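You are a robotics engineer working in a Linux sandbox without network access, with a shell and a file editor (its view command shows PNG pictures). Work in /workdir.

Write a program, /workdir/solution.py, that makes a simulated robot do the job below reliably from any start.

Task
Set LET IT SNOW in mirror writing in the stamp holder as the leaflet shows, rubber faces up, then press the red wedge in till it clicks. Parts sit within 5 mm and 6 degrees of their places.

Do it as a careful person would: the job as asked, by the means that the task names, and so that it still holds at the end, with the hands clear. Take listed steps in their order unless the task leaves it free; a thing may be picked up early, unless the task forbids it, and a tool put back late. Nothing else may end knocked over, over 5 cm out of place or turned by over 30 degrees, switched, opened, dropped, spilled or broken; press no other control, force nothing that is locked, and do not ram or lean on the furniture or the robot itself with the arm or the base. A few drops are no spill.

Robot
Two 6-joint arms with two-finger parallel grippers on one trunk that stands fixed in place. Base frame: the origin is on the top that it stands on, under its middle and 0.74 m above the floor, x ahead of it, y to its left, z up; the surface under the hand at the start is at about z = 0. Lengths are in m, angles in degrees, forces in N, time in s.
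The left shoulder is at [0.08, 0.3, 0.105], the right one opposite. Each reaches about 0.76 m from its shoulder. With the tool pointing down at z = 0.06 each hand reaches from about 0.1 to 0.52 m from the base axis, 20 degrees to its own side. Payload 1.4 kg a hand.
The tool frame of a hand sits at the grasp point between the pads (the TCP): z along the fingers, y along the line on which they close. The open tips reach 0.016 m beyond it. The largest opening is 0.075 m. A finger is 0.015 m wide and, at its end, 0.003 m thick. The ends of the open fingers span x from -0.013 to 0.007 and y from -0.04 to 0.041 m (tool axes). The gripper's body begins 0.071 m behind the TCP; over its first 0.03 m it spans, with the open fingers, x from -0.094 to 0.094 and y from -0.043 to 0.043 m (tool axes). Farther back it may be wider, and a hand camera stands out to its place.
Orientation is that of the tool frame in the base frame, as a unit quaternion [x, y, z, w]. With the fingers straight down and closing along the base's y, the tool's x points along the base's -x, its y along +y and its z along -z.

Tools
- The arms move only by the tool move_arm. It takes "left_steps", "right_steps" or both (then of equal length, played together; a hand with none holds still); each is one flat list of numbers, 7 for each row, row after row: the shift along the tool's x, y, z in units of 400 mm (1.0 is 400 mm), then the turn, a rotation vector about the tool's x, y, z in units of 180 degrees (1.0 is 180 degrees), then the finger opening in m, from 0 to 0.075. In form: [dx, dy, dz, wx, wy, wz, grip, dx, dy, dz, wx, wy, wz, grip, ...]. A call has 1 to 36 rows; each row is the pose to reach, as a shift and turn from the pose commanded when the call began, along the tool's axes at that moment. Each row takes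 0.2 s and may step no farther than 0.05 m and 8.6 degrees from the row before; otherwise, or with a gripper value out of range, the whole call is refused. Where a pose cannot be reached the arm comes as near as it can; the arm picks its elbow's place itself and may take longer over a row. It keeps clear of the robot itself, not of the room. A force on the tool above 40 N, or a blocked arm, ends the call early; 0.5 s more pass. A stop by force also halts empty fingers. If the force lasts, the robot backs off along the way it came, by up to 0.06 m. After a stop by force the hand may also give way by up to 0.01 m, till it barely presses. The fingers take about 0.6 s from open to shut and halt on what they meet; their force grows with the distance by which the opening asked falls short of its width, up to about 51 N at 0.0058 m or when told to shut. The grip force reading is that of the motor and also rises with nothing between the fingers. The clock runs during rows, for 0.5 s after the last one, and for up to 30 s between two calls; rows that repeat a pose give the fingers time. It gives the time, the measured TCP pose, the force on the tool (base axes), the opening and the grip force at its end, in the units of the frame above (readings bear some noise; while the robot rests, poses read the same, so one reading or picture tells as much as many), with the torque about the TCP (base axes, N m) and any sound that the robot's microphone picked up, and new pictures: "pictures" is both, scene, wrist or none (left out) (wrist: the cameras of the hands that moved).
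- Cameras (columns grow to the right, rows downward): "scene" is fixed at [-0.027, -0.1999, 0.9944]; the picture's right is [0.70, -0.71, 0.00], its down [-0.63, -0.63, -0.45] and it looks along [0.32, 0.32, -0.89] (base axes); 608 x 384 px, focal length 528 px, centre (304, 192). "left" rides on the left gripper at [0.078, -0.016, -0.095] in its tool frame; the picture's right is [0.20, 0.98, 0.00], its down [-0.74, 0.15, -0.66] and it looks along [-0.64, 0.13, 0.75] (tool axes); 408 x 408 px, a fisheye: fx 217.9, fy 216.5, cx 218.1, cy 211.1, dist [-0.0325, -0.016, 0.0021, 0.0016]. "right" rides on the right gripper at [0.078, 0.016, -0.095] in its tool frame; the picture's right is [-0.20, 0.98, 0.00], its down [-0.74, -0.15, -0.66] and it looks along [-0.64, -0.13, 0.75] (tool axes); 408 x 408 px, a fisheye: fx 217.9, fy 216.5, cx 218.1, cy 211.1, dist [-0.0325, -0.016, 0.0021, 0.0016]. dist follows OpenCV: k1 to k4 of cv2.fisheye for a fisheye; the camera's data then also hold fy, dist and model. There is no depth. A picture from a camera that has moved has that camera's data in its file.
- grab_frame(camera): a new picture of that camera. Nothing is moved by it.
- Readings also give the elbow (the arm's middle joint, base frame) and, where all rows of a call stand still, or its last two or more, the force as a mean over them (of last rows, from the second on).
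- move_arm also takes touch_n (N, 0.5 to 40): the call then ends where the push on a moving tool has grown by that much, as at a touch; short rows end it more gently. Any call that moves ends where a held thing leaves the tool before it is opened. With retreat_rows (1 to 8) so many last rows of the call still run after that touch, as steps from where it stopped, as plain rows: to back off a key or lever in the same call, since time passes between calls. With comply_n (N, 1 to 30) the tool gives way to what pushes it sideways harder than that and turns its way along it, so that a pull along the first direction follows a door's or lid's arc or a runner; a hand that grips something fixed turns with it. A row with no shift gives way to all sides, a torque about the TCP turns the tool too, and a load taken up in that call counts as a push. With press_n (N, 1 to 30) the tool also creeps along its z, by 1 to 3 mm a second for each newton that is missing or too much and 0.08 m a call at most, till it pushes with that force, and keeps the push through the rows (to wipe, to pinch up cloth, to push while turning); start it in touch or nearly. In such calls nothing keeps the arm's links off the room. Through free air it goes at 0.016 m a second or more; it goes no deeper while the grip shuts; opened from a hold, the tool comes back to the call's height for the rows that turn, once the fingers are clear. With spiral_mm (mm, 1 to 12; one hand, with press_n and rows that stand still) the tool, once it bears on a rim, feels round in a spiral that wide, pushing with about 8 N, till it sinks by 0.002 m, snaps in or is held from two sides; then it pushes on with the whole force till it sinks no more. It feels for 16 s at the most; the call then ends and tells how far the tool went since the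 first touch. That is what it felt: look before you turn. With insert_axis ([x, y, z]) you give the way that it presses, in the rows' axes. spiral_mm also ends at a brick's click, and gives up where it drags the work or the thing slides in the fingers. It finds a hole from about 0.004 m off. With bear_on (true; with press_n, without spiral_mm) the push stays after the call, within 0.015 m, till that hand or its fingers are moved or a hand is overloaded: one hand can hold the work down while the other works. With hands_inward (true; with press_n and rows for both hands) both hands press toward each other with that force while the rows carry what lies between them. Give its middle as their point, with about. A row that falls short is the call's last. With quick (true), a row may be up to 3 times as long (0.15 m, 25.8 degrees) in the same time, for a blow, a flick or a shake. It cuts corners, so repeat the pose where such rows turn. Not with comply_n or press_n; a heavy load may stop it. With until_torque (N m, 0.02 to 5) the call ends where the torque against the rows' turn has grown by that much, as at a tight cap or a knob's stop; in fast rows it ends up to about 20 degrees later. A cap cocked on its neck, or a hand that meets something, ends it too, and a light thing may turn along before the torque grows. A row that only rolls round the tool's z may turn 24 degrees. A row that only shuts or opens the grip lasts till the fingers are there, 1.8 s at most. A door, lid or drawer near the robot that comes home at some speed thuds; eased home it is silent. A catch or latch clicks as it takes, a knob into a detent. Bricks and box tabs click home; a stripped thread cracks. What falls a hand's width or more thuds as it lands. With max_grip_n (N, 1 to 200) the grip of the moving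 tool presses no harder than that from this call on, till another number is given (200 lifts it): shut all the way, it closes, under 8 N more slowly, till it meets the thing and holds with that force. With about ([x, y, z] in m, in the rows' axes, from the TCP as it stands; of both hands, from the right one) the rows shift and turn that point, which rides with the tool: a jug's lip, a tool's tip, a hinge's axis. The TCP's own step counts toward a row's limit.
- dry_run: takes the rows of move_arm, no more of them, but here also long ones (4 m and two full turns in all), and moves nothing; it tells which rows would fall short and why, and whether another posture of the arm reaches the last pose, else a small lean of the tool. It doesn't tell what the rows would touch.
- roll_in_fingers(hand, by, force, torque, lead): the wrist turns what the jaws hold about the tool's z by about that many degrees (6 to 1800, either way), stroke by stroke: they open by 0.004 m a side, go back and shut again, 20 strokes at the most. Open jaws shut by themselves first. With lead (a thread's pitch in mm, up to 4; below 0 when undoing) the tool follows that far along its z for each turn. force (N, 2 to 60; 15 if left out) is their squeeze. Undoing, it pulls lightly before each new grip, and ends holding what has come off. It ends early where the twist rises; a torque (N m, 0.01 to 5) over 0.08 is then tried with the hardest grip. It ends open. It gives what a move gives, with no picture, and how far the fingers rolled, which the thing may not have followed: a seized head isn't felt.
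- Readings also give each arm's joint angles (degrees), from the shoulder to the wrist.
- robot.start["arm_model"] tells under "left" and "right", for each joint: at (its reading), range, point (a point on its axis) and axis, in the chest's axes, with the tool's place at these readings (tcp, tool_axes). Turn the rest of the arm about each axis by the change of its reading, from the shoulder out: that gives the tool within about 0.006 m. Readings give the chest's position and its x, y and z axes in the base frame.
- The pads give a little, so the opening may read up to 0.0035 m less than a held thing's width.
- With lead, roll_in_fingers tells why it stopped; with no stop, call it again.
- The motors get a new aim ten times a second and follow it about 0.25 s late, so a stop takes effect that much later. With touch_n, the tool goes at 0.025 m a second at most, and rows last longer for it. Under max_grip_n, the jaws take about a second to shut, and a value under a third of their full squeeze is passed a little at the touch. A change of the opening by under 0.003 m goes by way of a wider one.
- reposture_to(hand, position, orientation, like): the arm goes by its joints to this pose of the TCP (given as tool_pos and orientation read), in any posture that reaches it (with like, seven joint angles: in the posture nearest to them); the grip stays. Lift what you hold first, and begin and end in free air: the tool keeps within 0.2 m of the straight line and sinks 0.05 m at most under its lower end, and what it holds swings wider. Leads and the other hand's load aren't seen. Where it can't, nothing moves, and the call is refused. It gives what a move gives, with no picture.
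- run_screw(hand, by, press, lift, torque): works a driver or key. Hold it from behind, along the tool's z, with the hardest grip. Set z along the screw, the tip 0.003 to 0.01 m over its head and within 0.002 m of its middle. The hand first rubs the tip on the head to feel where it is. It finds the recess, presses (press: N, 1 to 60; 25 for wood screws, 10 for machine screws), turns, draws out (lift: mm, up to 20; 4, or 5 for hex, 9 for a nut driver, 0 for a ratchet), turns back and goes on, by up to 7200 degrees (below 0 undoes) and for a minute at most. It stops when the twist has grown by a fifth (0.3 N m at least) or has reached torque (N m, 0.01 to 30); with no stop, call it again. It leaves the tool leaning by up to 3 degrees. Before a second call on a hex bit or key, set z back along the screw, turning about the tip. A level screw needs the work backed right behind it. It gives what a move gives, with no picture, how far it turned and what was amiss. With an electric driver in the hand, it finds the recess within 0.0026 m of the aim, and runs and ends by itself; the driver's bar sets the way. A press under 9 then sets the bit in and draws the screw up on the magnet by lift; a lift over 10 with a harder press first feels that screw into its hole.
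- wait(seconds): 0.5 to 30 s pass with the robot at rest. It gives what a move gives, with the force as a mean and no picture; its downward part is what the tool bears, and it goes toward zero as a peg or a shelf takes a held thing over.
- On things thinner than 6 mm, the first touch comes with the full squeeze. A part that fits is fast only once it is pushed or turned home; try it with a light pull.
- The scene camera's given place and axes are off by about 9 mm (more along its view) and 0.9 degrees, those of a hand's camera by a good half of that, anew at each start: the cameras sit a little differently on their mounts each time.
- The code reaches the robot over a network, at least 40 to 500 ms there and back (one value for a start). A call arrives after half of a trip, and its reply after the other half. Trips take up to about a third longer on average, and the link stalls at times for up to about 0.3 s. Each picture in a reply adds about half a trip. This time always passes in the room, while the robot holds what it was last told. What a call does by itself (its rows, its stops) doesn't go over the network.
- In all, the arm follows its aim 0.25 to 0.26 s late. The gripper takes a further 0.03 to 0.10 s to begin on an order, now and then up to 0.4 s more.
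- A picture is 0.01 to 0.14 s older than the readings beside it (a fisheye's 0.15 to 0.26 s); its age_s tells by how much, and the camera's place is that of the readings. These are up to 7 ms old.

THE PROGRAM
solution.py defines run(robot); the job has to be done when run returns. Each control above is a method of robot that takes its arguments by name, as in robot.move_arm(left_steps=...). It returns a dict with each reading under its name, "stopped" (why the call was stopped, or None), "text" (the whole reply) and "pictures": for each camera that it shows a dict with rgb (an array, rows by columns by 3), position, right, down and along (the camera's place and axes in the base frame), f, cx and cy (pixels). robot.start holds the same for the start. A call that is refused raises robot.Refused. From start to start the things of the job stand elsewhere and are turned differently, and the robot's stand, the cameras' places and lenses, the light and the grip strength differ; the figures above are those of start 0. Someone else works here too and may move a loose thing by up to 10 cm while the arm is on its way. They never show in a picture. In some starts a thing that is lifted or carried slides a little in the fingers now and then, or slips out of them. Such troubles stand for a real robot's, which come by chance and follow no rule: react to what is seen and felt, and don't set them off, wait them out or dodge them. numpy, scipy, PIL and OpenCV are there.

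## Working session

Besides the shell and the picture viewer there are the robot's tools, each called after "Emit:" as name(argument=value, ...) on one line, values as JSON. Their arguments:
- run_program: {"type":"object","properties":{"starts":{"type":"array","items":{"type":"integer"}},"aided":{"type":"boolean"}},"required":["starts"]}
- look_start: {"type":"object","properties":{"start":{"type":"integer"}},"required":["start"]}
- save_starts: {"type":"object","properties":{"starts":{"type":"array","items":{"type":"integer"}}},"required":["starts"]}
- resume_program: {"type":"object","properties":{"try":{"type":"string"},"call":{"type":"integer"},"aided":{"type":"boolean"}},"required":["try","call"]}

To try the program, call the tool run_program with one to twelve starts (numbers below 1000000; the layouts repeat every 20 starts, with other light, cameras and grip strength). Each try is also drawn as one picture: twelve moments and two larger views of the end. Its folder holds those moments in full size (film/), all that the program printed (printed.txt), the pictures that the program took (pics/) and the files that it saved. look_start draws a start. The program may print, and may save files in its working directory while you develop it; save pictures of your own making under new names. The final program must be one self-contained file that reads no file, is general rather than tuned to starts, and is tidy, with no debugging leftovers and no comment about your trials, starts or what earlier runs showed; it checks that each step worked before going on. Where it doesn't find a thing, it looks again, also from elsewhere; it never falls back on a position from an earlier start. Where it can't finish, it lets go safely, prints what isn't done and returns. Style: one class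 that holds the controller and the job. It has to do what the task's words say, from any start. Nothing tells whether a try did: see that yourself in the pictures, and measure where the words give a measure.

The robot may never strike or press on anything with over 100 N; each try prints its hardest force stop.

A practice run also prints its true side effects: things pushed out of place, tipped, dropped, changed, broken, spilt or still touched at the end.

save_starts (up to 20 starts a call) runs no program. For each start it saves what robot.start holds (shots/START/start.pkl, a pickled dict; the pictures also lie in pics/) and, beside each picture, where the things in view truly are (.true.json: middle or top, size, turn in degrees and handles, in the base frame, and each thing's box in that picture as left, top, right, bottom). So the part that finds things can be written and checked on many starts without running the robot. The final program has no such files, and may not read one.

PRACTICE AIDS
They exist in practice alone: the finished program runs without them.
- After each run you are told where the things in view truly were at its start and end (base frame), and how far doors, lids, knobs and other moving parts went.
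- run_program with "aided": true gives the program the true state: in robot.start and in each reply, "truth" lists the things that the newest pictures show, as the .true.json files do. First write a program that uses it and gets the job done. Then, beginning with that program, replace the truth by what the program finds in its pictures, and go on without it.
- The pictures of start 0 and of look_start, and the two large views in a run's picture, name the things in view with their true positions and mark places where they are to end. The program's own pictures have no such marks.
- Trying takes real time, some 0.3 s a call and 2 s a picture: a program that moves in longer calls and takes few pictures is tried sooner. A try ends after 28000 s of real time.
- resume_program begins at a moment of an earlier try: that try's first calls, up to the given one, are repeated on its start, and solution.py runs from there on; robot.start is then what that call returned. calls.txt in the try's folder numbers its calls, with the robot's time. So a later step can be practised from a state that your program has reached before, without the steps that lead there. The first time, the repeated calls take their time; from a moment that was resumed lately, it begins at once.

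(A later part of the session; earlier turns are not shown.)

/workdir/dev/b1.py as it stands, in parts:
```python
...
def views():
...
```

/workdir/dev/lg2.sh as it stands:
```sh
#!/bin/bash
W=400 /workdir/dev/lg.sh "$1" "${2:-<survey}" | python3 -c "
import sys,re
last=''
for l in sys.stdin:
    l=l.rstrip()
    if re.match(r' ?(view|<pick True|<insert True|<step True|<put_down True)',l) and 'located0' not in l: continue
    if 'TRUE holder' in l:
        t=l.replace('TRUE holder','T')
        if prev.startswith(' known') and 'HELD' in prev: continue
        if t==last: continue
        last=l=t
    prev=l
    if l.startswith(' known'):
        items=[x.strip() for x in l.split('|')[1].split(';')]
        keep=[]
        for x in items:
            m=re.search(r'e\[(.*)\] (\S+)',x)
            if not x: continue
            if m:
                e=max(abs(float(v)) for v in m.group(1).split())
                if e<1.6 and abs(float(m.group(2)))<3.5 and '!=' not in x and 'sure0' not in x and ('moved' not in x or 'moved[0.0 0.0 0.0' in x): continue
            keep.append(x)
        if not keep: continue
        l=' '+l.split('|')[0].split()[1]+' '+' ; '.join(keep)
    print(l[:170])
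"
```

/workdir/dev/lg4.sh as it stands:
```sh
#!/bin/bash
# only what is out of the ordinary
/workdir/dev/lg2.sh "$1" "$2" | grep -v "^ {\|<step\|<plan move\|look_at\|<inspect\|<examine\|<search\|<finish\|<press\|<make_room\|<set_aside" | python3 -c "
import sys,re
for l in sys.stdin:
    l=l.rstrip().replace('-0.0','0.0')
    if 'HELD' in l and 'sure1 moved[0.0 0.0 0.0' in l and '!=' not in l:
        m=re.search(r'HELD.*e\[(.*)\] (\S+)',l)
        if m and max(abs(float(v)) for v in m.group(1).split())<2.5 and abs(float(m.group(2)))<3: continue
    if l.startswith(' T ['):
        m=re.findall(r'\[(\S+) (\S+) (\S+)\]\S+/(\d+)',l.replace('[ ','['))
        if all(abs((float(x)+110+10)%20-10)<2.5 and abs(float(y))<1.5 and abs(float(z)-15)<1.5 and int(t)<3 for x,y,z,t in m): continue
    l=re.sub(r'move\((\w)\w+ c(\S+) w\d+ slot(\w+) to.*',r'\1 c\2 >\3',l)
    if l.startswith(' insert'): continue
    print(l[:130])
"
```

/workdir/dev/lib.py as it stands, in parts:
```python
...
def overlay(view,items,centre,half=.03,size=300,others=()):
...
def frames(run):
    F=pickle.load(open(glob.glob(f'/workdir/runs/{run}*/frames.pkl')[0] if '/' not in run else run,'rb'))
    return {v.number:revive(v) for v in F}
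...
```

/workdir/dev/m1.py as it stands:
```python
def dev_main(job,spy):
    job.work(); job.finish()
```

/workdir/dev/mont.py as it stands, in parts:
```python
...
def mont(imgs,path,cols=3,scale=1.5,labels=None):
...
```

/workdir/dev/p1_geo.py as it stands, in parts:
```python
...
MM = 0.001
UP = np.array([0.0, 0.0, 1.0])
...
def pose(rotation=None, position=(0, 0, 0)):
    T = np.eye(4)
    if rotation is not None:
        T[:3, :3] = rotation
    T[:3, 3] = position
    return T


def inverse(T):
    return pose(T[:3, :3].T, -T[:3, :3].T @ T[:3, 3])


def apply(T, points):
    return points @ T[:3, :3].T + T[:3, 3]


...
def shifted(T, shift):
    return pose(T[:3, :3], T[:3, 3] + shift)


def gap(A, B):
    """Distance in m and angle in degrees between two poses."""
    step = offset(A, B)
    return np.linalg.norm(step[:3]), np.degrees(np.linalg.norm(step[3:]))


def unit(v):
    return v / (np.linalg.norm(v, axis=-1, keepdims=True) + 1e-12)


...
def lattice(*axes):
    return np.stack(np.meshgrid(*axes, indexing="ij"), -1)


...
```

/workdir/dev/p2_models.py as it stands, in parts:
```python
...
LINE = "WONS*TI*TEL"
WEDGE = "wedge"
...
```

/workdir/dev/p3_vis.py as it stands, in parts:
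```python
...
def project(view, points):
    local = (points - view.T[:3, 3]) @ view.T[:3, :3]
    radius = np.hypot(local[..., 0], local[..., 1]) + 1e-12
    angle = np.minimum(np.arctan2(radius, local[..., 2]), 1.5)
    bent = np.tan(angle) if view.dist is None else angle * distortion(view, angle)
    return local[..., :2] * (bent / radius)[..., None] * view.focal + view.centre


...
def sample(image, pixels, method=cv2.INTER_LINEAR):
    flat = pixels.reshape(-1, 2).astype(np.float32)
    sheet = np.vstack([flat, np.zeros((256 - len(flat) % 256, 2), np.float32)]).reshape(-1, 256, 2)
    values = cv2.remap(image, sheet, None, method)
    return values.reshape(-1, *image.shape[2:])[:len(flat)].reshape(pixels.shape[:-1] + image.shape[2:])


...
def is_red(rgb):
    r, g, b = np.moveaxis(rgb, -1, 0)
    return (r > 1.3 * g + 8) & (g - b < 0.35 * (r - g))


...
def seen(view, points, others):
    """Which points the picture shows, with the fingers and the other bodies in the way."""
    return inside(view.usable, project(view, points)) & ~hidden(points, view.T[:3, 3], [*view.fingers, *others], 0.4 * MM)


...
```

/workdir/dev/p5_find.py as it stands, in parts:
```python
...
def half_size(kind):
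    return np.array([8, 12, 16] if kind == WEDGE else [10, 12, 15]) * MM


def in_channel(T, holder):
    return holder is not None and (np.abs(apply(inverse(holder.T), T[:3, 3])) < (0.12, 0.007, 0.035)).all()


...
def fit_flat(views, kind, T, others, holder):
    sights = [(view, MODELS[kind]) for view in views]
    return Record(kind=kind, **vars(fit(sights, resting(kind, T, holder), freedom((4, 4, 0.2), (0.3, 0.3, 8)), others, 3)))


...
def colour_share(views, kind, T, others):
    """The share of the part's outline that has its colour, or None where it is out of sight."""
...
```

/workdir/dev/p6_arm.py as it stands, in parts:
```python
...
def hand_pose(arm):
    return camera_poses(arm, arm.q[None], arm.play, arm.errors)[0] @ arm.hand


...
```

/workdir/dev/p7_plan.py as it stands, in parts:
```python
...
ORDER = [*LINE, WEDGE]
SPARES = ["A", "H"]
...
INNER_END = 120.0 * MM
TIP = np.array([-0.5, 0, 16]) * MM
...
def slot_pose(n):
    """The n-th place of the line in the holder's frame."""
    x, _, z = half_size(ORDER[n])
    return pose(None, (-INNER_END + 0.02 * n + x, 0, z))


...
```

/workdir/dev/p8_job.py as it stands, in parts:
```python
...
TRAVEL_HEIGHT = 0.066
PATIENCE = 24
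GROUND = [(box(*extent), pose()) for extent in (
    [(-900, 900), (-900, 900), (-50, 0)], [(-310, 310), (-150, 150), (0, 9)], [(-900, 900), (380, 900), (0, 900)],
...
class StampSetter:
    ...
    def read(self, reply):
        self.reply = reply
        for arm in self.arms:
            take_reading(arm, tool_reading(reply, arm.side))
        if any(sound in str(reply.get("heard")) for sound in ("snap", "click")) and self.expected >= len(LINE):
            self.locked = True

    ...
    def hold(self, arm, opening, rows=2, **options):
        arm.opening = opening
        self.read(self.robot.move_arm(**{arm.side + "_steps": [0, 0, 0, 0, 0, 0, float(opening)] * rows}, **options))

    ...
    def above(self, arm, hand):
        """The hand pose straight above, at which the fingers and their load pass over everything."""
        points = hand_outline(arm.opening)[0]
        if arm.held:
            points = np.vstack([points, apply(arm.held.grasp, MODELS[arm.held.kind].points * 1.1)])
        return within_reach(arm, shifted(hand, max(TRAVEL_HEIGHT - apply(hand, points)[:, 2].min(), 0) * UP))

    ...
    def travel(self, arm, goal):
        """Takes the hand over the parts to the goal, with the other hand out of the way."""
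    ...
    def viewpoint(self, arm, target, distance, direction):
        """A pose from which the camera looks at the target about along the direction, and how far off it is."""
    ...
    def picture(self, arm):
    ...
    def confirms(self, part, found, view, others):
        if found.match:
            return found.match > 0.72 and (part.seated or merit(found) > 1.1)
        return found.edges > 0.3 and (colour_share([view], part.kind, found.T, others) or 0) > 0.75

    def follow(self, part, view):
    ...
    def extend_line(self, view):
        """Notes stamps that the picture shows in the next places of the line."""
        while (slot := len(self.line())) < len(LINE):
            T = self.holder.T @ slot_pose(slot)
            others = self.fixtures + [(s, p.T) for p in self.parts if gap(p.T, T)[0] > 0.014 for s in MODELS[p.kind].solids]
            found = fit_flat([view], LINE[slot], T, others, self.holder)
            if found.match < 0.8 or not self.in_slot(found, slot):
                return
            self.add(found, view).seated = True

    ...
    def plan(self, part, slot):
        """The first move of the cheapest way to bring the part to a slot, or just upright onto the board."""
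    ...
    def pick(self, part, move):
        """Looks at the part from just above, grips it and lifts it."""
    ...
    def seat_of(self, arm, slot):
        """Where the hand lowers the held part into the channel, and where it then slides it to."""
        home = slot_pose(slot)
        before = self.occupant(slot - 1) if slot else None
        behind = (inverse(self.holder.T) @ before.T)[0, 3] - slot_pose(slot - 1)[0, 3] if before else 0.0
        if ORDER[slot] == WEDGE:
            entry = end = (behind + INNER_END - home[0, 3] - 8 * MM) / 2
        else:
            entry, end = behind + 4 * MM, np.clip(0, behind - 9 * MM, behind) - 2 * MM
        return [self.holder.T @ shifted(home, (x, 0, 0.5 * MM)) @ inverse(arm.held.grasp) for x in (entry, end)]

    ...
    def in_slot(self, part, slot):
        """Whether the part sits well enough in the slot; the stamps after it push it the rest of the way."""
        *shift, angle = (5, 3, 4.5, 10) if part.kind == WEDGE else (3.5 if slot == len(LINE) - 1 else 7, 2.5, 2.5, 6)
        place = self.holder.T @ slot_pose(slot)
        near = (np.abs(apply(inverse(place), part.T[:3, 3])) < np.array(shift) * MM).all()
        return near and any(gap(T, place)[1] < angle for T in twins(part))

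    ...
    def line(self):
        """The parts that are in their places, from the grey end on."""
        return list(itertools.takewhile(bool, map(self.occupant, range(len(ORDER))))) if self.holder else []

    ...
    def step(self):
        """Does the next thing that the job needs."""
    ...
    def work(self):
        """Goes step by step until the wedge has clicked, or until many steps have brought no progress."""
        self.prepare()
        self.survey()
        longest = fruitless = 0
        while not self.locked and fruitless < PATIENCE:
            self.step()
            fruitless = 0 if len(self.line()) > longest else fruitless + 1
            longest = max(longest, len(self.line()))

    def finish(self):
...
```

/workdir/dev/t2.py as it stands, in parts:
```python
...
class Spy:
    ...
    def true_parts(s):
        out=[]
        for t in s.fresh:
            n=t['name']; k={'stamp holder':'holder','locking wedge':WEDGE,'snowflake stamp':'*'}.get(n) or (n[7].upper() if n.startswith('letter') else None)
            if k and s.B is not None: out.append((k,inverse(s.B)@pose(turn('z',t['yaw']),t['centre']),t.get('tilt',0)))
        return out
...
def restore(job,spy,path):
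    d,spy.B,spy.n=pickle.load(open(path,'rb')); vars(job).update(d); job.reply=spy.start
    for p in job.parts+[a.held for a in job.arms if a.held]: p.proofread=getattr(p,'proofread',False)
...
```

View /workdir/v/a.png

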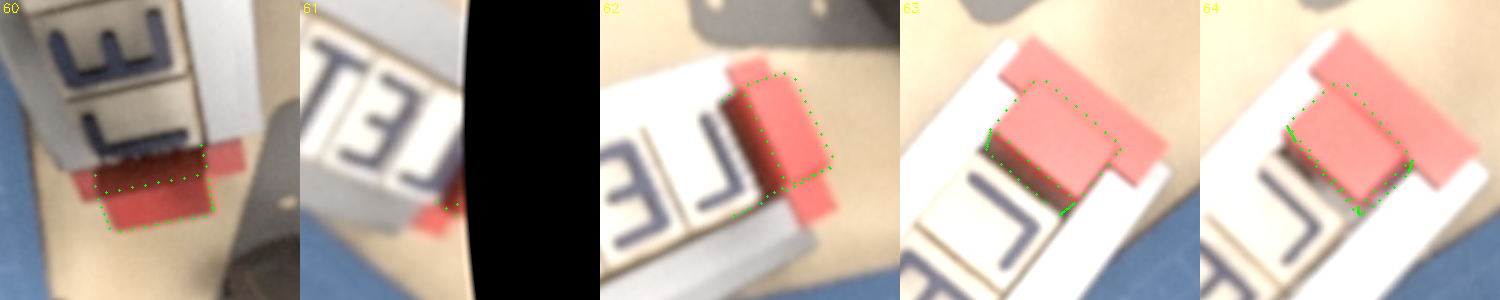

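```bash
cd /workdir/dev; python - <<'E'
def rep(a,b):
    global s
    assert s.count(a)==1,a
    s=s.replace(a,b)
s=open('p7_plan.py').read()
rep('''    x, _, z = half_size(ORDER[n])
    return pose(None, (-INNER_END + 0.02 * n + x, 0, z))
''','''    x, _, z = half_size(ORDER[n])
    return pose(None, (INNER_END - x if ORDER[n] == WEDGE else -INNER_END + (2 * n + 1) * x, 0, z))
''')
open('p7_plan.py','w').write(s)
s=open('p8_job.py').read()
rep('''entry = end = (behind + INNER_END - home[0, 3] - 8 * MM) / 2''','''entry = end = (behind - 3 * MM) / 2''')
rep('''        return found.edges > 0.3 and (colour_share([view], part.kind, found.T, others) or 0) > 0.75
''','''        least = 0.15 if in_channel(found.T, self.holder) and part.kind == WEDGE else 0.3
        return found.edges > least and (colour_share([view], part.kind, found.T, others) or 0) > 0.75
''')
rep('''        """Notes stamps that the picture shows in the next places of the line."""
        while (slot := len(self.line())) < len(LINE):
''','''        """Notes parts that the picture shows in the next places of the line."""
        while (slot := len(self.line())) < len(ORDER):
''')
rep('''            found = fit_flat([view], LINE[slot], T, others, self.holder)
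            if found.match < 0.8 or not self.in_slot(found, slot):
                return
''','''            found = fit_flat([view], ORDER[slot], T, others, self.holder)
            top = apply(found.T, lattice((-5, 0, 5), (-8, 0, 8), [16]).reshape(-1, 3) * MM)
            red = seen(view, top, others).all() and is_red(sample(view.image, project(view, top))).all()
            if not self.in_slot(found, slot) or not (red and self.expected > slot if found.kind == WEDGE else found.match > 0.8):
                return
''')
rep('''        longest = fruitless = 0
        while not self.locked and fruitless < PATIENCE:
            self.step()
            fruitless = 0 if len(self.line()) > longest else fruitless + 1
            longest = max(longest, len(self.line()))
''','''        longest = effort = 0
        while not self.locked and effort < PATIENCE:
            before = self.pictures
            self.step()
            effort = 0 if len(self.line()) > longest else effort + 1 + self.pictures - before
            longest = max(longest, len(self.line()))
''')
rep("PATIENCE = 24\n","PATIENCE = 160\n")
open('p8_job.py','w').write(s)
E
cat > m3.py <<'E'
def dev_main(job,spy):
    restore(job,spy,STATE); self=job
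    rng=np.random.default_rng(spy.n)
    for p in job.parts: p.seated=any(p is q for q in job.line())
    loose=[p for p in job.parts if not p.seated and p.kind not in SPARES]
    x0=slot_pose(len(job.line()))[0,3]
    for part,x in zip(loose[::-1],[x0-50,x0,x0+50,x0+100,x0-90]):
        if abs(x)>115: continue
        move=job.plan(part,None)
        if not move or not job.pick(part,move): continue
        arm=move.arm; at=apply(job.holder.T,np.array([x,rng.uniform(-18,18),15])*MM)
        h=hand_pose(arm); goal=job.above(arm,shifted(h,(at-apply(h,TIP))*(1,1,0)))
        job.travel(arm,goal); arm.held=None; job.hold(arm,0.06,rows=6)
        known=[(p.kind,p.T) for p in [*job.parts,job.holder]]
        for d in [-UP]+[unit(np.array([np.cos(a),np.sin(a),-1.15])) for a in (0.5,2.1,3.7,5.3)]:
            arm.opening=0.075
            g=job.viewpoint(arm,at+0.012*UP,0.19,d)[1]
            if g is not None and job.travel(arm,shifted(g,0.012*UP)):
                v=job.picture(arm); spy.frames[-1].parts=known; spy.frames[-1].drop=(part.kind,at)
        c=[t for t in spy.true_parts() if t[0]==part.kind and all(gap(t[1],T)[0]>.006 for k,T in known)]
        for k,U,tilt in c: print(k,(apply(inverse(job.holder.T),U[:3,3])*1e3).round(),tilt)
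        if c: job.parts.append(Record(kind=None,T=c[0][1],seen=0,seated=False,examined=True,proofread=True))
E
ls ../runs/027_start1 | grep state | sort -V | tr '\n' ' '; grep -n "^ *<insert True\|^ *pick" ../runs/027_start1/log.txt | cut -c1-40 | tr '\n' ' '
```

```text
state18.pkl state39.pkl state65.pkl state88.pkl state108.pkl state132.pkl state147.pkl state168.pkl state189.pkl state214.pkl state240.pkl state242.pkl state246.pkl state263.pkl state280.pkl state303.pkl state322.pkl state328.pkl state349.pkl 54: pick W@[124.8  -2.8  24. ]/-153/up1. 126: <insert True 5.9s  131: pick O@[ 127.8 -164.4   15. ]/11/up 214: <insert True 6.4s  219: pick N@[194.4  60.1  24. ]/151/up1. 297: <insert True 4.7s  302: pick S@[187.9 -18.9  24. ]/127/up1. 371: <insert True 4.7s  376: pick *@[-75.3  92.1  24. ]/145/up1. 455: <insert True 5.3s  460: pick T@[-118.1   79.5   24. ]/-95/u 516: pick T@[-79.2  41.8  24. ]/-30/up1. 588: <insert True 5.3s  593: pick I@[   1.9 -125.9   24. ]/107/u 663: <insert True 6.0s  668: pick *@[ 22.7 126.7  24. ]/171/up1. 750: <insert True 5.3s  755: pick T@[ 165.9 -122.7   24. ]/-156/ 845: <insert True 6.8s  891: pick E@[  91.7 -177.     9.9]/-13/u 953: pick E@[ 158.9 -119.5   19. ]/155/u 1015: pick E@[ 160.  -119.8   24. ]/60/u 1091: <insert True 1.7s  1096: pick L@[ 221.8 -111.5   24. ]/-97/ 1162: <insert True 1.4s  1204: pick wedge@[17.6 77.2 25. ]/11/up1 1276: <insert True 1.2s  
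```

```bash
cd /workdir/dev; (cat p[0-9]_*.py t2.py; echo "STATE='/workdir/runs/027_start1/state108.pkl'"; cat m3.py) > ../solution.py
```

```text
(no output)
```

Emit:
resume_program(try="027_start1", call=108, aided=true)

```text
start 1: the program ran to its end; ended at 561 s after 105 calls; force stops 0; side effects: none; picture: runs/028_start1/film.png
truly, at the start (base frame, m): stamp holder middle [0.305, 0.078, 0.021], turned -89.0 degrees; letter w stamp middle [0.364, -0.046, 0.024], turned 118.0 degrees; letter o stamp middle [0.202, -0.05, 0.015], turned -80.0 degrees; letter n stamp middle [0.466, -0.197, 0.024], turned 58.0 degrees; letter s stamp middle [0.348, -0.109, 0.024], turned -143.0 degrees; snowflake stamp middle [0.457, 0.155, 0.024], turned 54.0 degrees; letter t stamp middle [0.244, -0.088, 0.024], turned 114.0 degrees; letter i stamp middle [0.239, 0.076, 0.024], turned -162.0 degrees; snowflake stamp middle [0.493, 0.057, 0.024], turned -99.0 degrees; letter t stamp middle [0.443, 0.198, 0.024], turned 175.0 degrees; letter e stamp middle [0.188, -0.015, 0.01], turned 38.0 degrees; letter l stamp middle [0.256, -0.144, 0.024], turned 173.0 degrees; locking wedge middle [0.443, 0.062, 0.025], turned 101.0 degrees; letter h stamp middle [0.459, 0.29, 0.024], turned -89.0 degrees; letter a stamp middle [0.39, 0.079, 0.024], turned -89.0 degrees; blue project board middle [0.365, 0.079, 0.009], turned -89.0 degrees
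truly, at the end (base frame, m): stamp holder middle [0.305, 0.078, 0.021], turned -89.0 degrees; letter w stamp middle [0.305, 0.188, 0.036], turned -89.0 degrees; letter o stamp middle [0.305, 0.168, 0.036], turned -90.0 degrees; letter n stamp middle [0.305, 0.148, 0.036], turned 90.0 degrees; letter s stamp middle [0.305, 0.128, 0.036], turned -89.0 degrees; snowflake stamp middle [0.458, 0.156, 0.024], turned 50.0 degrees; letter t stamp middle [0.304, 0.056, 0.036], turned 177.0 degrees; letter i stamp middle [0.308, -0.014, 0.037], turned -179.0 degrees; snowflake stamp middle [0.493, 0.057, 0.024], turned -99.0 degrees; letter t stamp middle [0.156, 0.169, 0.012], turned -72.0 degrees; letter e stamp middle [0.188, -0.015, 0.01], turned 38.0 degrees; letter l stamp middle [0.3, 0.088, 0.039], turned -179.0 degrees; locking wedge middle [0.418, 0.145, 0.021], turned 93.0 degrees; letter h stamp middle [0.459, 0.29, 0.024], turned -89.0 degrees; letter a stamp middle [0.39, 0.079, 0.024], turned -89.0 degrees; blue project board middle [0.365, 0.079, 0.009], turned -89.0 degrees
wedge [-66. 114.   0.] 90
L [-11.  -5.  18.] 57
T [22. -2. 15.] 90
I [92.  1. 16.] 55
T [ -94. -147.   -9.] 90
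t 560.7 calls 213 pics 54 cpu 18
```

```bash
cd /workdir/dev; (cat p[0-9]_*.py t2.py; echo "STATE='/workdir/runs/025_start5/state165.pkl'"; cat m3.py) > ../solution.py
```

```text
(no output)
```

Emit:
resume_program(try="025_start5", call=165, aided=true)

```text
start 5: the program ran to its end; ended at 614 s after 97 calls; force stops 0; side effects: none; picture: runs/029_start5/film.png
truly, at the start (base frame, m): stamp holder middle [0.31, 0.12, 0.021], turned -90.0 degrees; letter w stamp middle [0.329, 0.404, 0.024], turned -143.0 degrees; letter o stamp middle [0.511, -0.084, 0.024], turned 31.0 degrees; letter n stamp middle [0.414, -0.171, 0.024], turned 109.0 degrees; letter s stamp middle [0.412, 0.224, 0.024], turned -73.0 degrees; snowflake stamp middle [0.328, 0.349, 0.024], turned -46.0 degrees; letter t stamp middle [0.201, 0.014, 0.015], turned -132.0 degrees; letter i stamp middle [0.31, -0.152, 0.024], turned 9.0 degrees; snowflake stamp middle [0.491, 0.148, 0.024], turned 175.0 degrees; letter t stamp middle [0.482, 0.026, 0.024], turned -148.0 degrees; letter e stamp middle [0.256, 0.03, 0.024], turned -15.0 degrees; letter l stamp middle [0.504, 0.213, 0.024], turned -26.0 degrees; locking wedge middle [0.481, 0.071, 0.025], turned 140.0 degrees; letter h stamp middle [0.465, 0.33, 0.024], turned -90.0 degrees; letter a stamp middle [0.395, 0.12, 0.024], turned -90.0 degrees; blue project board middle [0.37, 0.12, 0.009], turned -90.0 degrees
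truly, at the end (base frame, m): stamp holder middle [0.31, 0.12, 0.021], turned -90.0 degrees; letter w stamp middle [0.31, 0.23, 0.036], turned -90.0 degrees; letter o stamp middle [0.31, 0.21, 0.036], turned -90.0 degrees; letter n stamp middle [0.31, 0.19, 0.036], turned 90.0 degrees; letter s stamp middle [0.31, 0.17, 0.036], turned -90.0 degrees; snowflake stamp middle [0.328, 0.349, 0.024], turned -46.0 degrees; letter t stamp middle [0.312, 0.116, 0.039], turned -89.0 degrees; letter i stamp middle [0.358, 0.23, 0.024], turned 62.0 degrees; snowflake stamp middle [0.307, 0.025, 0.037], turned 179.0 degrees; letter t stamp middle [0.307, 0.069, 0.038], turned 180.0 degrees; letter e stamp middle [0.256, 0.03, 0.024], turned -15.0 degrees; letter l stamp middle [0.504, 0.213, 0.024], turned -26.0 degrees; locking wedge middle [0.481, 0.071, 0.025], turned 140.0 degrees; letter a stamp middle [0.395, 0.12, 0.024], turned -90.0 degrees; blue project board middle [0.37, 0.12, 0.009], turned -90.0 degrees; letter h stamp middle [0.465, 0.33, 0.024], turned -90.0 degrees
T [ 4.  2. 18.] 53
T [51. -3. 17.] 56
* [95. -3. 16.] 52
I [-110.   48.    3.] 0
t 614.1 calls 262 pics 59 cpu 15
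```

```bash
cd /workdir/dev; cat p[0-9]_*.py t2.py m1.py > ../solution.py; cat > db.py <<'E'
from lib import *
def drops(runs=('028_start1','029_start5')):
    out=[]
    for run in runs:
        last=None
        for n,v in frames(run).items():
            if not hasattr(v,'drop'): continue
            if last is None or v.drop[1] is not last and not np.allclose(v.drop[1],last): out.append(Record(run=run,kind=v.drop[0],at=v.drop[1],views=[],known=v.parts)); last=v.drop[1]
            out[-1].views.append(v)
    for d in out:
        c=[t for v in d.views for t in v.truth if t[0]==d.kind and all(gap(t[1],T)[0]>.006 for k,T in d.known)]
        d.true=c[0] if c else None
    return out
if __name__=='__main__':
    ims=[]
    for d in drops():
        if d.true and d.true[1][2,3]>.03: ims+=[overlay(v,[],d.true[1][:3,3],.035,200) for v in d.views][:5]+[np.zeros((200,200,3),np.uint8)]*(5-len(d.views))
    mont(ims,'../v/a.png',5,1,['']*len(ims))
E
python db.py
```

```text
(no output)
```

View /workdir/v/a.png

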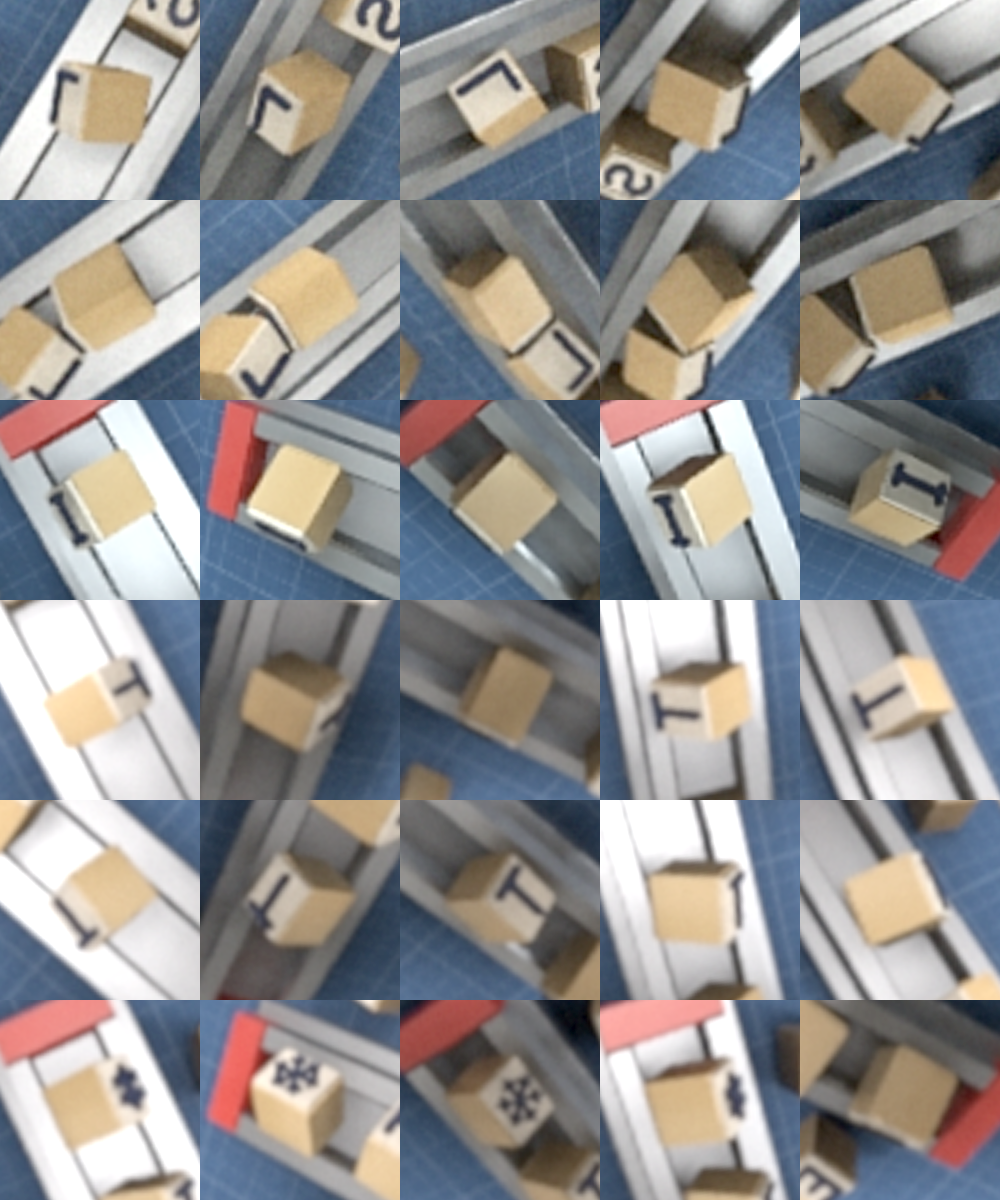

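```bash
cd /workdir/dev; ls; wc -l p[0-9]_*.py t2.py m1.py; ls ../runs | tail -10
```

```text
005_start17.pkl
005_start2.pkl
D.pkl
V.pkl
a1.py
a2.py
a3.py
a4.py
a5.py
a6.py
a7.py
a8.py
b1.py
b2.py
b3.py
b4.py
b5.py
b6.py
b7.py
b8.py
b9.py
base.py
c1.py
c10.py
c11.py
c12.py
c13.py
c2.py
c3.py
c4.py
c5.py
c6.py
c7.py
c8.py
c9.py
cam.py
db.py
ds.py
e1.py
e2.py
e3.py
grid.py
hd.py
ikt.py
lg.sh
lg2.sh
lg3.sh
lg4.sh
lib.py
m1.py
m2.py
m3.py
mont.py
p1_geo.py
p2_models.py
p3_vis.py
p4_board.py
p5_find.py
p6_arm.py
p7_plan.py
p8_job.py
rs.sh
s.py
t1.py
t2.py
t3.py
  139 p1_geo.py
   87 p2_models.py
  205 p3_vis.py
  111 p4_board.py
  304 p5_find.py
  175 p6_arm.py
   79 p7_plan.py
  676 p8_job.py
   96 t2.py
    2 m1.py
 1874 total
021_start14
022_start17
023_start17
024_start17
025_start5
026_start5
027_start0
027_start1
028_start1
029_start5
```

```bash
cd /workdir/dev; cat p1_geo.py p2_models.py p3_vis.py
```

```text
"""Sets LET IT SNOW in mirror writing in the stamp holder and locks the line with the red wedge.

The hand cameras are located on the printed grid of the board, which also calibrates the arms.
Every part is measured by fitting its model to the pictures, before and after each step.
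"""
import itertools
from types import SimpleNamespace as Record

import cv2
import numpy as np
from scipy.spatial import ConvexHull
from scipy.spatial.transform import Rotation

MM = 0.001
UP = np.array([0.0, 0.0, 1.0])


# ---------------------------------------------------------------- geometry

def pose(rotation=None, position=(0, 0, 0)):
    T = np.eye(4)
    if rotation is not None:
        T[:3, :3] = rotation
    T[:3, 3] = position
    return T


def inverse(T):
    return pose(T[:3, :3].T, -T[:3, :3].T @ T[:3, 3])


def apply(T, points):
    return points @ T[:3, :3].T + T[:3, 3]


def turn(axis, degrees):
    return Rotation.from_euler(axis, degrees, degrees=True).as_matrix()


def nudge(T, step):
    """T shifted by step[:3] and turned about its own origin by the rotation vector step[3:]."""
    return pose(Rotation.from_rotvec(step[3:]).as_matrix() @ T[:3, :3], T[:3, 3] + step[:3])


def offset(A, B):
    """The step that nudges B onto A."""
    return np.r_[A[:3, 3] - B[:3, 3], Rotation.from_matrix(A[:3, :3] @ B[:3, :3].T).as_rotvec()]


def shifted(T, shift):
    return pose(T[:3, :3], T[:3, 3] + shift)


def gap(A, B):
    """Distance in m and angle in degrees between two poses."""
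    step = offset(A, B)
    return np.linalg.norm(step[:3]), np.degrees(np.linalg.norm(step[3:]))


def unit(v):
    return v / (np.linalg.norm(v, axis=-1, keepdims=True) + 1e-12)


def heading(v):
    return np.degrees(np.arctan2(v[1], v[0]))


def lattice(*axes):
    return np.stack(np.meshgrid(*axes, indexing="ij"), -1)


def along(corners, spacing):
    """Points along a line through the corners."""
    pieces = zip(corners[:-1], corners[1:])
    return np.vstack([np.linspace(a, b, int(np.linalg.norm(np.subtract(b, a)) / spacing) + 2) for a, b in pieces])


def mirrored(points):
    """The points with their mirror images in x and y."""
    return np.array([np.multiply(points, (a, b, 1)) for a in (1, -1) for b in (1, -1)])


def solid(corners):
    """A convex body from its corners in mm."""
    corners = np.reshape(corners, (-1, 3)) * MM
    planes = np.unique(ConvexHull(corners).equations.round(7), axis=0)
    middle = corners.mean(0)
    return Record(corners=corners, planes=planes, middle=middle,
                  radius=np.linalg.norm(corners - middle, axis=1).max())


def box(x, y, z):
    return solid(lattice(x, y, z))


def model(solids, lines, spacing, glyph=None):
    """A part: the bodies that fill it, and points on its edges (lines in mm) to find in pictures."""
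    points, tangents = [], []
    for a, b in np.reshape(lines, (-1, 2, 3)):
        n = max(1, round(np.linalg.norm(b - a) / spacing))
        points.append(a + (b - a) * ((np.arange(n) + 0.75) / (n + 0.5))[:, None])
        tangents.append(np.tile(unit(b - a), (n, 1)))
    points, first = np.unique(np.vstack(points).round(3), axis=0, return_index=True)
    return Record(solids=solids, points=points * MM, tangents=np.vstack(tangents)[first], glyph=glyph)


def rim(x, y, z):
    return [[(x, y, z), (-x, y, z)], [(x, y, z), (x, -y, z)]]


def hidden(points, eye, bodies, slack):
    """Which points cannot be seen from the eye; bodies are pairs of a solid and its pose."""
    out = np.zeros(len(points), bool)
    reach = np.linalg.norm(points - eye, axis=1)
    sight = (points - eye) / reach[:, None]
    for body, T in bodies:
        middle = apply(T, body.middle) - eye
        near = (sight @ middle) ** 2 > middle @ middle - body.radius ** 2
        if near.any():
            normals = body.planes[:, :3] @ T[:3, :3].T
            height = normals @ (eye - T[:3, 3]) + body.planes[:, 3] - slack
            slope = sight[near] @ normals.T
            cut = -height / np.where(np.abs(slope) < 1e-9, 1e-9, slope)
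            enter = np.where(slope < 0, cut, 0).max(1)
            leave = np.where(slope >= 0, cut, np.inf).min(1)
            out[near] |= enter < np.minimum(leave, reach[near])
    return out


def clearance(points, bodies):
    """About how far each point is from the nearest body; negative inside."""
    out = np.full(len(points), 0.05)
    for body, T in bodies:
        near = ((points - apply(T, body.middle)) ** 2).sum(1) < (body.radius + 0.03) ** 2
        if near.any():
            local = (points[near] - T[:3, 3]) @ T[:3, :3]
            out[near] = np.minimum(out[near], (local @ body.planes[:, :3].T + body.planes[:, 3]).max(1))
    return out


# ---------------------------------------------------------------- models, in mm about each part's middle

def arc(x, y, rx, ry, start, end):
    angles = np.radians(np.linspace(start, end, 25))
    return list(zip(x + rx * np.cos(angles), y + ry * np.sin(angles)))


def snowflake():
    arm = [[(0, 0), (0, 8.4)], [(-2, 7), (0, 4.9), (2, 7)]]
    return [np.array(line) @ turn("z", a)[:2, :2] for line in arm for a in range(0, 360, 60)]


STROKES = {
    "W": [[(-6.8, 8), (-3.5, -8), (0, 4), (3.5, -8), (6.8, 8)]],
    "O": [arc(0, 0, 6, 8, 0, 360)],
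    "N": [[(-5.2, 8), (-5.2, -8), (5.2, 8), (5.2, -8)]],
    "S": [arc(0, 4, 5, 4, 160, -90) + arc(0, -4, 5, 4, 90, 340)],
    "*": snowflake(),
    "T": [[(-6, 8), (6, 8)], [(0, 8), (0, -8)]],
    "I": [[(-3.2, 8), (3.2, 8)], [(0, 8), (0, -8)], [(-3.2, -8), (3.2, -8)]],
    "E": [[(-4.8, 8), (4.8, 8), (4.8, -8), (-4.8, -8)], [(4.8, 0), (-2.6, 0)]],
    "L": [[(4.8, 8), (4.8, -8), (-4.8, -8)]],
    "A": [[(-6, -8), (0, 8), (6, -8)], [(-4, -3), (4, -3)]],
    "H": [[(-4.8, 8), (-4.8, -8)], [(4.8, 8), (4.8, -8)], [(-4.8, 0), (4.8, 0)]],
}
SAME_UPSIDE_DOWN = "ONS*IH"
LINE = "WONS*TI*TEL"
WEDGE = "wedge"
GLYPH_HEIGHT = 13.8 * MM
FACE = lattice(np.arange(-8.0, 8.1), np.arange(-10.0, 10.1)).reshape(-1, 2)


def glyph_map(letter):
    """Distance in mm from the letter's outline, in tenths of a mm about the face's middle."""
    canvas = np.full((321, 321), 255, np.uint8)
    for line in STROKES[letter]:
        cv2.polylines(canvas, [np.round(np.array(line) * 10 + 160).astype(np.int32)], False, 0)
    return cv2.distanceTransform(canvas, cv2.DIST_L2, 5) / 10 - (0.85 if letter == "*" else 1.4)


def stamp_model(letter, x=9.9, y=11.9, foot=-13.4, top=12.2):
    lines = rim(x, y, top) + rim(x, y, foot) + [[(x, y, foot), (x, y, top)]]
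    return model([box((-x, x), (-y, y), (foot, top))], mirrored(lines), 3, letter and glyph_map(letter))


def wedge_model(x=7.8, y=11.8, top=15.6, knee=-8.0, toe=5.6, foot=-14.5):
    side = [(x, y, top), (x, y, knee), (toe, y, foot)]
    lines = rim(x, y, top) + rim(toe, y, foot) + [side[:2], side[1:], rim(x, y, knee)[1]]
    return model([solid(mirrored(side))], mirrored(lines), 3)


def holder_model(x=134.8, y=28.8, foot=-9.8, deck=-0.4, rail=21.9, top=11.8, lip=13.7, stop=121.2):
    solids = [box((-x, x), (-y, y), (foot, deck))]
    for s in (1, -1):
        solids += [box((-x, x), (s * lip, s * rail), (deck, top)), box((s * stop, s * x), (-rail, rail), (deck, top))]
    lines = rim(x, y, foot) + rim(x, y, deck) + rim(x, rail, top) + rim(stop, lip, top)
    return model(solids, mirrored(lines), 5)


def hand_model(opening, tip=(6.0, 2.6, 16.0), knee=(6.6, 7.4, -11.2), root=(7.0, 20.0, -42.0), heel=(-7.0, 16.0),
               back=(-34.4, -24.0)):
    """The fingers in the tool frame."""
    inner = opening / MM / 2
    front = np.array([tip, knee, root]) + (0, inner, 0)
    back = [(heel[0], inner, heel[1]), (back[0], inner, back[1])]
    face = front * (1, 0, 1) + (0, inner, 0)
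    lower = [*front[:2], *face[:2], back[0], (-6, inner + 1.6, 16), (-29, inner, -11), (-29, inner + 5, -11)]
    upper = [*front[1:], face[1], (-29, inner, -11), (-29, inner + 5, -11),
             *lattice((-62, 8), (inner, inner + 23), (-56,)).reshape(-1, 3)]
    lines = [front[:2], front[1:], back, [front[0], face[0]]]
    sides = [(1, 1, 1), (1, -1, 1)]
    return model([solid(np.multiply(part, s)) for part in (lower, upper) for s in sides],
                 [np.multiply(lines, s) for s in sides], 2)


def leaflet_model():
    """The folded leaflet, about the middle of its front foot."""
    lines = [[(-210, 3), (210, 3)], [(-201.5, 12), (201.5, 12)]]
    lines += [[(x, 12), (x, 130)] for x in (-210, -201.5, -67, 67, 201.5, 210)]
    slope = turn("x", 70)[:, :2].T
    return model([solid([(x, y, z) for x in (-211, 211) for y, z in ((0, 0), (96.5, 265), (193, 0))])], lines @ slope, 8)


MODELS = {letter: stamp_model(letter) for letter in STROKES}
MODELS.update({None: stamp_model(None), WEDGE: wedge_model(), "holder": holder_model(), "leaflet": leaflet_model()})


# ---------------------------------------------------------------- pictures

def make_view(picture):
    """A picture with its camera, prepared for edge search."""
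    image = cv2.GaussianBlur(picture["rgb"].astype(np.float32), (0, 0), 0.7)
    gx, gy = cv2.Sobel(image, -1, 1, 0) / 8, cv2.Sobel(image, -1, 0, 1) / 8
    level = cv2.GaussianBlur(image.mean(2), (0, 0), 4) + 40
    tensor = np.dstack([(gx * gx).sum(2), (gx * gy).sum(2), (gy * gy).sum(2)]) / level[..., None] ** 2
    tensor[cv2.erode(is_blue(image).astype(np.uint8), np.ones((5, 5))) > 0] = 0
    axes = Rotation.from_matrix(np.array([picture["right"], picture["down"], picture["along"]]).T)
    view = Record(rgb=picture["rgb"], image=image, tensor=tensor, T=pose(axes.as_matrix(), picture["position"]),
                  focal=np.array([picture["f"], picture.get("fy", picture["f"])]),
                  centre=np.array([picture["cx"], picture["cy"]]), dist=picture.get("dist"), fingers=[])
    view.pixels = lattice(*map(np.arange, image.shape[:2]))[..., ::-1].astype(float)
    flat = (view.pixels - view.centre) / view.focal
    in_lens = (np.linalg.norm(flat, axis=2) < 0.99) & (flat[..., 1] < 0.4)
    view.usable = cv2.erode((in_lens | (view.dist is None)).astype(np.uint8), None, borderValue=0)
    return view


def distortion(view, angle):
    return 1 + np.polyval([*view.dist[::-1], 0], angle * angle)


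def project(view, points):
    local = (points - view.T[:3, 3]) @ view.T[:3, :3]
    radius = np.hypot(local[..., 0], local[..., 1]) + 1e-12
    angle = np.minimum(np.arctan2(radius, local[..., 2]), 1.5)
    bent = np.tan(angle) if view.dist is None else angle * distortion(view, angle)
    return local[..., :2] * (bent / radius)[..., None] * view.focal + view.centre


def rays(view, pixels):
    """Directions of the pixels in the camera's own frame."""
    flat = (pixels - view.centre) / view.focal
    bent = np.linalg.norm(flat, axis=-1) + 1e-12
    angle = np.arctan(bent)
    for _ in range(0 if view.dist is None else 6):
        angle = bent / distortion(view, angle)
    return np.concatenate([flat * (np.sin(angle) / bent)[..., None], np.cos(angle)[..., None]], -1)


def on_plane(T, directions, z):
    """Where rays of a camera at T meet a level plane."""
    way = directions @ T[:3, :3].T
    return T[:3, 3] + way * (z - T[2, 3]) / np.minimum(way[..., 2:], -1e-3)


def sample(image, pixels, method=cv2.INTER_LINEAR):
    flat = pixels.reshape(-1, 2).astype(np.float32)
    sheet = np.vstack([flat, np.zeros((256 - len(flat) % 256, 2), np.float32)]).reshape(-1, 256, 2)
    values = cv2.remap(image, sheet, None, method)
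    return values.reshape(-1, *image.shape[2:])[:len(flat)].reshape(pixels.shape[:-1] + image.shape[2:])


def inside(mask, pixels):
    return sample(mask, pixels, cv2.INTER_NEAREST) > 0


def is_blue(rgb):
    r, g, b = np.moveaxis(rgb, -1, 0)
    return (b > 1.3 * r + 6) & (g > 1.12 * r + 2) & (b > g)


def is_red(rgb):
    r, g, b = np.moveaxis(rgb, -1, 0)
    return (r > 1.3 * g + 8) & (g - b < 0.35 * (r - g))


def is_wood(rgb):
    r, g, b = np.moveaxis(rgb, -1, 0)
    return (r > 1.17 * b + 3) & (g > 1.08 * b + 1) & (r < 1.55 * g)


def edge_strength(view, pixels, normals, method=cv2.INTER_LINEAR):
    G, nx, ny = sample(view.tensor, pixels, method), normals[..., 0], normals[..., 1]
    return np.sqrt(np.maximum(G[..., 0] * nx * nx + 2 * G[..., 1] * nx * ny + G[..., 2] * ny * ny, 0))


def edge_pixels(view, points, tangents):
    pixels = project(view, points)
    return pixels, unit(project(view, points + 1e-4 * tangents) - pixels)[..., ::-1] * (1, -1)


def seen(view, points, others):
    """Which points the picture shows, with the fingers and the other bodies in the way."""
    return inside(view.usable, project(view, points)) & ~hidden(points, view.T[:3, 3], [*view.fingers, *others], 0.4 * MM)


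def facing(view, shape, T):
    """Which edge points of a part are not hidden by the part itself."""
    return ~hidden(apply(T, shape.points), view.T[:3, 3], [(s, T) for s in shape.solids], -0.15 * MM)


def edge_score(view, shape, T, shifts, others=()):
    """How well a part's edges are matched, for each shift of its pose; also how many are in sight."""
    points = apply(T, shape.points)
    keep = facing(view, shape, T) & seen(view, points, others)
    _, normals = edge_pixels(view, points[keep], shape.tangents[keep] @ T[:3, :3].T)
    strength = edge_strength(view, project(view, points[keep] + shifts[:, None]), normals)
    return np.tanh(strength / 0.08).sum(1), keep.sum()


def motion_rows(view, T, points, directions):
    """How far the points move along the given picture directions for a small nudge of T."""
    pixels = project(view, points)
    pull = np.stack([((project(view, points + 1e-5 * e) - pixels) * directions).sum(1) for e in np.eye(3)], 1) / 1e-5
    return np.c_[pull, np.cross(points - T[:3, 3], pull)]


def edge_terms(view, shape, T, keep, reach):
    """Rows, misses in pixels and weights of the edges found within reach of the model's."""
    points = apply(T, shape.points[keep])
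    pixels, normals = edge_pixels(view, points, shape.tangents[keep] @ T[:3, :3].T)
    steps = np.arange(-reach - 1.0, reach + 1.1, 0.5)
    profile = edge_strength(view, pixels[:, None] + steps[:, None] * normals[:, None], normals[:, None], cv2.INTER_CUBIC)
    middle = profile[:, 1:-1]
    peaks = (middle >= profile[:, :-2]) & (middle > profile[:, 2:])
    merit = peaks * np.sqrt(middle) * np.exp(-0.5 * (steps[1:-1] / (0.7 * reach)) ** 2)
    k, i = merit.argmax(1) + 1, np.arange(len(points))
    a, b, c = profile[i, k - 1], profile[i, k], profile[i, k + 1]
    miss = steps[k] + 0.25 * np.clip((c - a) / np.maximum(2 * b - a - c, 1e-9), -1, 1)
    weight = peaks.any(1) * np.clip((b - 0.015) / 0.06, 0, 1) / (1 + (miss / (0.5 * reach)) ** 2) ** 2
    return motion_rows(view, T, points, normals), miss, weight


def face_points(T):
    return apply(T, np.c_[FACE * MM, np.full(len(FACE), GLYPH_HEIGHT)])


def face_pattern(view, glyph, T):
    """The look of a letter's face from this camera, 0 for ink and 1 for the pad."""
    eye = apply(inverse(T), view.T[:3, 3]) - GLYPH_HEIGHT * UP
    slant = 0.6 * eye[:2] / max(eye[2], 0.3 * np.linalg.norm(eye))
    distance = np.minimum(*[sample(glyph, (FACE + s * slant) * 10 + 160) for s in (1, -1)])
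    return np.tanh(distance / (0.4 + 1.0 * np.linalg.norm(eye) / view.focal[0] / MM)) / 2 + 0.5


def face_terms(view, shape, T, keep):
    """Rows and misses that align the letter with the picture, and their correlation."""
    points = face_points(T)[keep]
    pixels = project(view, points)
    around = pixels[:, None] + np.array([(0, 0), (0.5, 0), (-0.5, 0), (0, 0.5), (0, -0.5)])
    grey = np.sqrt(sample(view.image, around, cv2.INTER_CUBIC)[..., :2].sum(2).clip(0))
    pattern = face_pattern(view, shape.glyph, T)[keep]
    shade = np.linalg.qr(np.c_[np.ones(len(points)), FACE[keep]])[0]
    pattern, value = [v - shade @ (shade.T @ v) for v in (pattern, grey[:, 0])]
    gain = np.linalg.norm(pattern) / (np.linalg.norm(value) + 1e-6)
    rows = gain * motion_rows(view, T, points, grey[:, [1, 3]] - grey[:, [2, 4]])
    rows -= shade @ (shade.T @ rows)
    rows -= np.outer(unit(value), unit(value) @ rows)
    return rows, pattern - gain * value, unit(pattern) @ unit(value)


def face_in_sight(view, T, others):
    squarely = unit(view.T[:3, 3] - T[:3, 3] - GLYPH_HEIGHT * T[:3, 2]) @ T[:3, 2]
    return seen(view, face_points(T), others) & (squarely > 0.42)


def in_the_way(others, views, point, radius):
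    """Those of the other bodies that may hide something within radius of the point."""
    if not others:
        return []
    middles = np.array([apply(T, body.middle) for body, T in others]) - point
    near = np.zeros(len(others), bool)
    for view in views:
        way = view.T[:3, 3] - point
        aside = middles - np.outer((middles @ way / (way @ way)).clip(0, 1), way)
        near |= np.linalg.norm(aside, axis=1) < radius + np.array([body.radius for body, _ in others])
    return list(itertools.compress(others, near))


def fit(sights, T, freedom, others=(), reach=4):
    """Refines a pose on pairs of a view and a model. The columns of freedom are the expected nudges."""
    amount, result = np.zeros(freedom.shape[1]), Record(T=T, edges=0.0, match=0.0, count=0)
    others = in_the_way(others, [view for view, _ in sights], T[:3, 3], np.abs(sights[0][1].points).max() * 1.7)
    for step, reach in enumerate(np.r_[np.geomspace(reach, 1.5, 4), 1.5, 1.5]):
        if step % 3 == 0:
            masks = [(facing(view, shape, T) & seen(view, apply(T, shape.points), others),
                      face_in_sight(view, T, others) & (shape.glyph is not None)) for view, shape in sights]
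        terms, support, matches = [], [], []
        for (view, shape), (edges, face) in zip(sights, masks):
            if edges.sum() > 3:
                terms.append(edge_terms(view, shape, T, edges, reach))
                support.append(terms[-1][2])
            if face.mean() > 0.6:
                rows, miss, match = face_terms(view, shape, T, face)
                terms.append((rows, miss, 3 * max(match, 0) ** 2 / (1 + (miss / 0.4) ** 2)))
                matches.append(match)
        if not support:
            return result
        rows, miss, weight = [np.concatenate(t) for t in zip(*terms)]
        rows = rows @ freedom
        change = np.linalg.solve(rows.T @ (rows * weight[:, None]) + np.eye(len(amount)), rows.T @ (weight * miss) - amount)
        amount += change
        T = nudge(T, freedom @ change)
    support = np.concatenate(support)
    return Record(T=T, edges=support.mean(), match=max(matches, default=0.0), count=len(support))


def freedom(shift, angle, axes=np.eye(3)):
    """Expected shifts in mm along, and turns in degrees about, the given axes."""
    return np.kron(np.eye(2), axes) * np.r_[np.multiply(shift, MM), np.radians(angle)]
```

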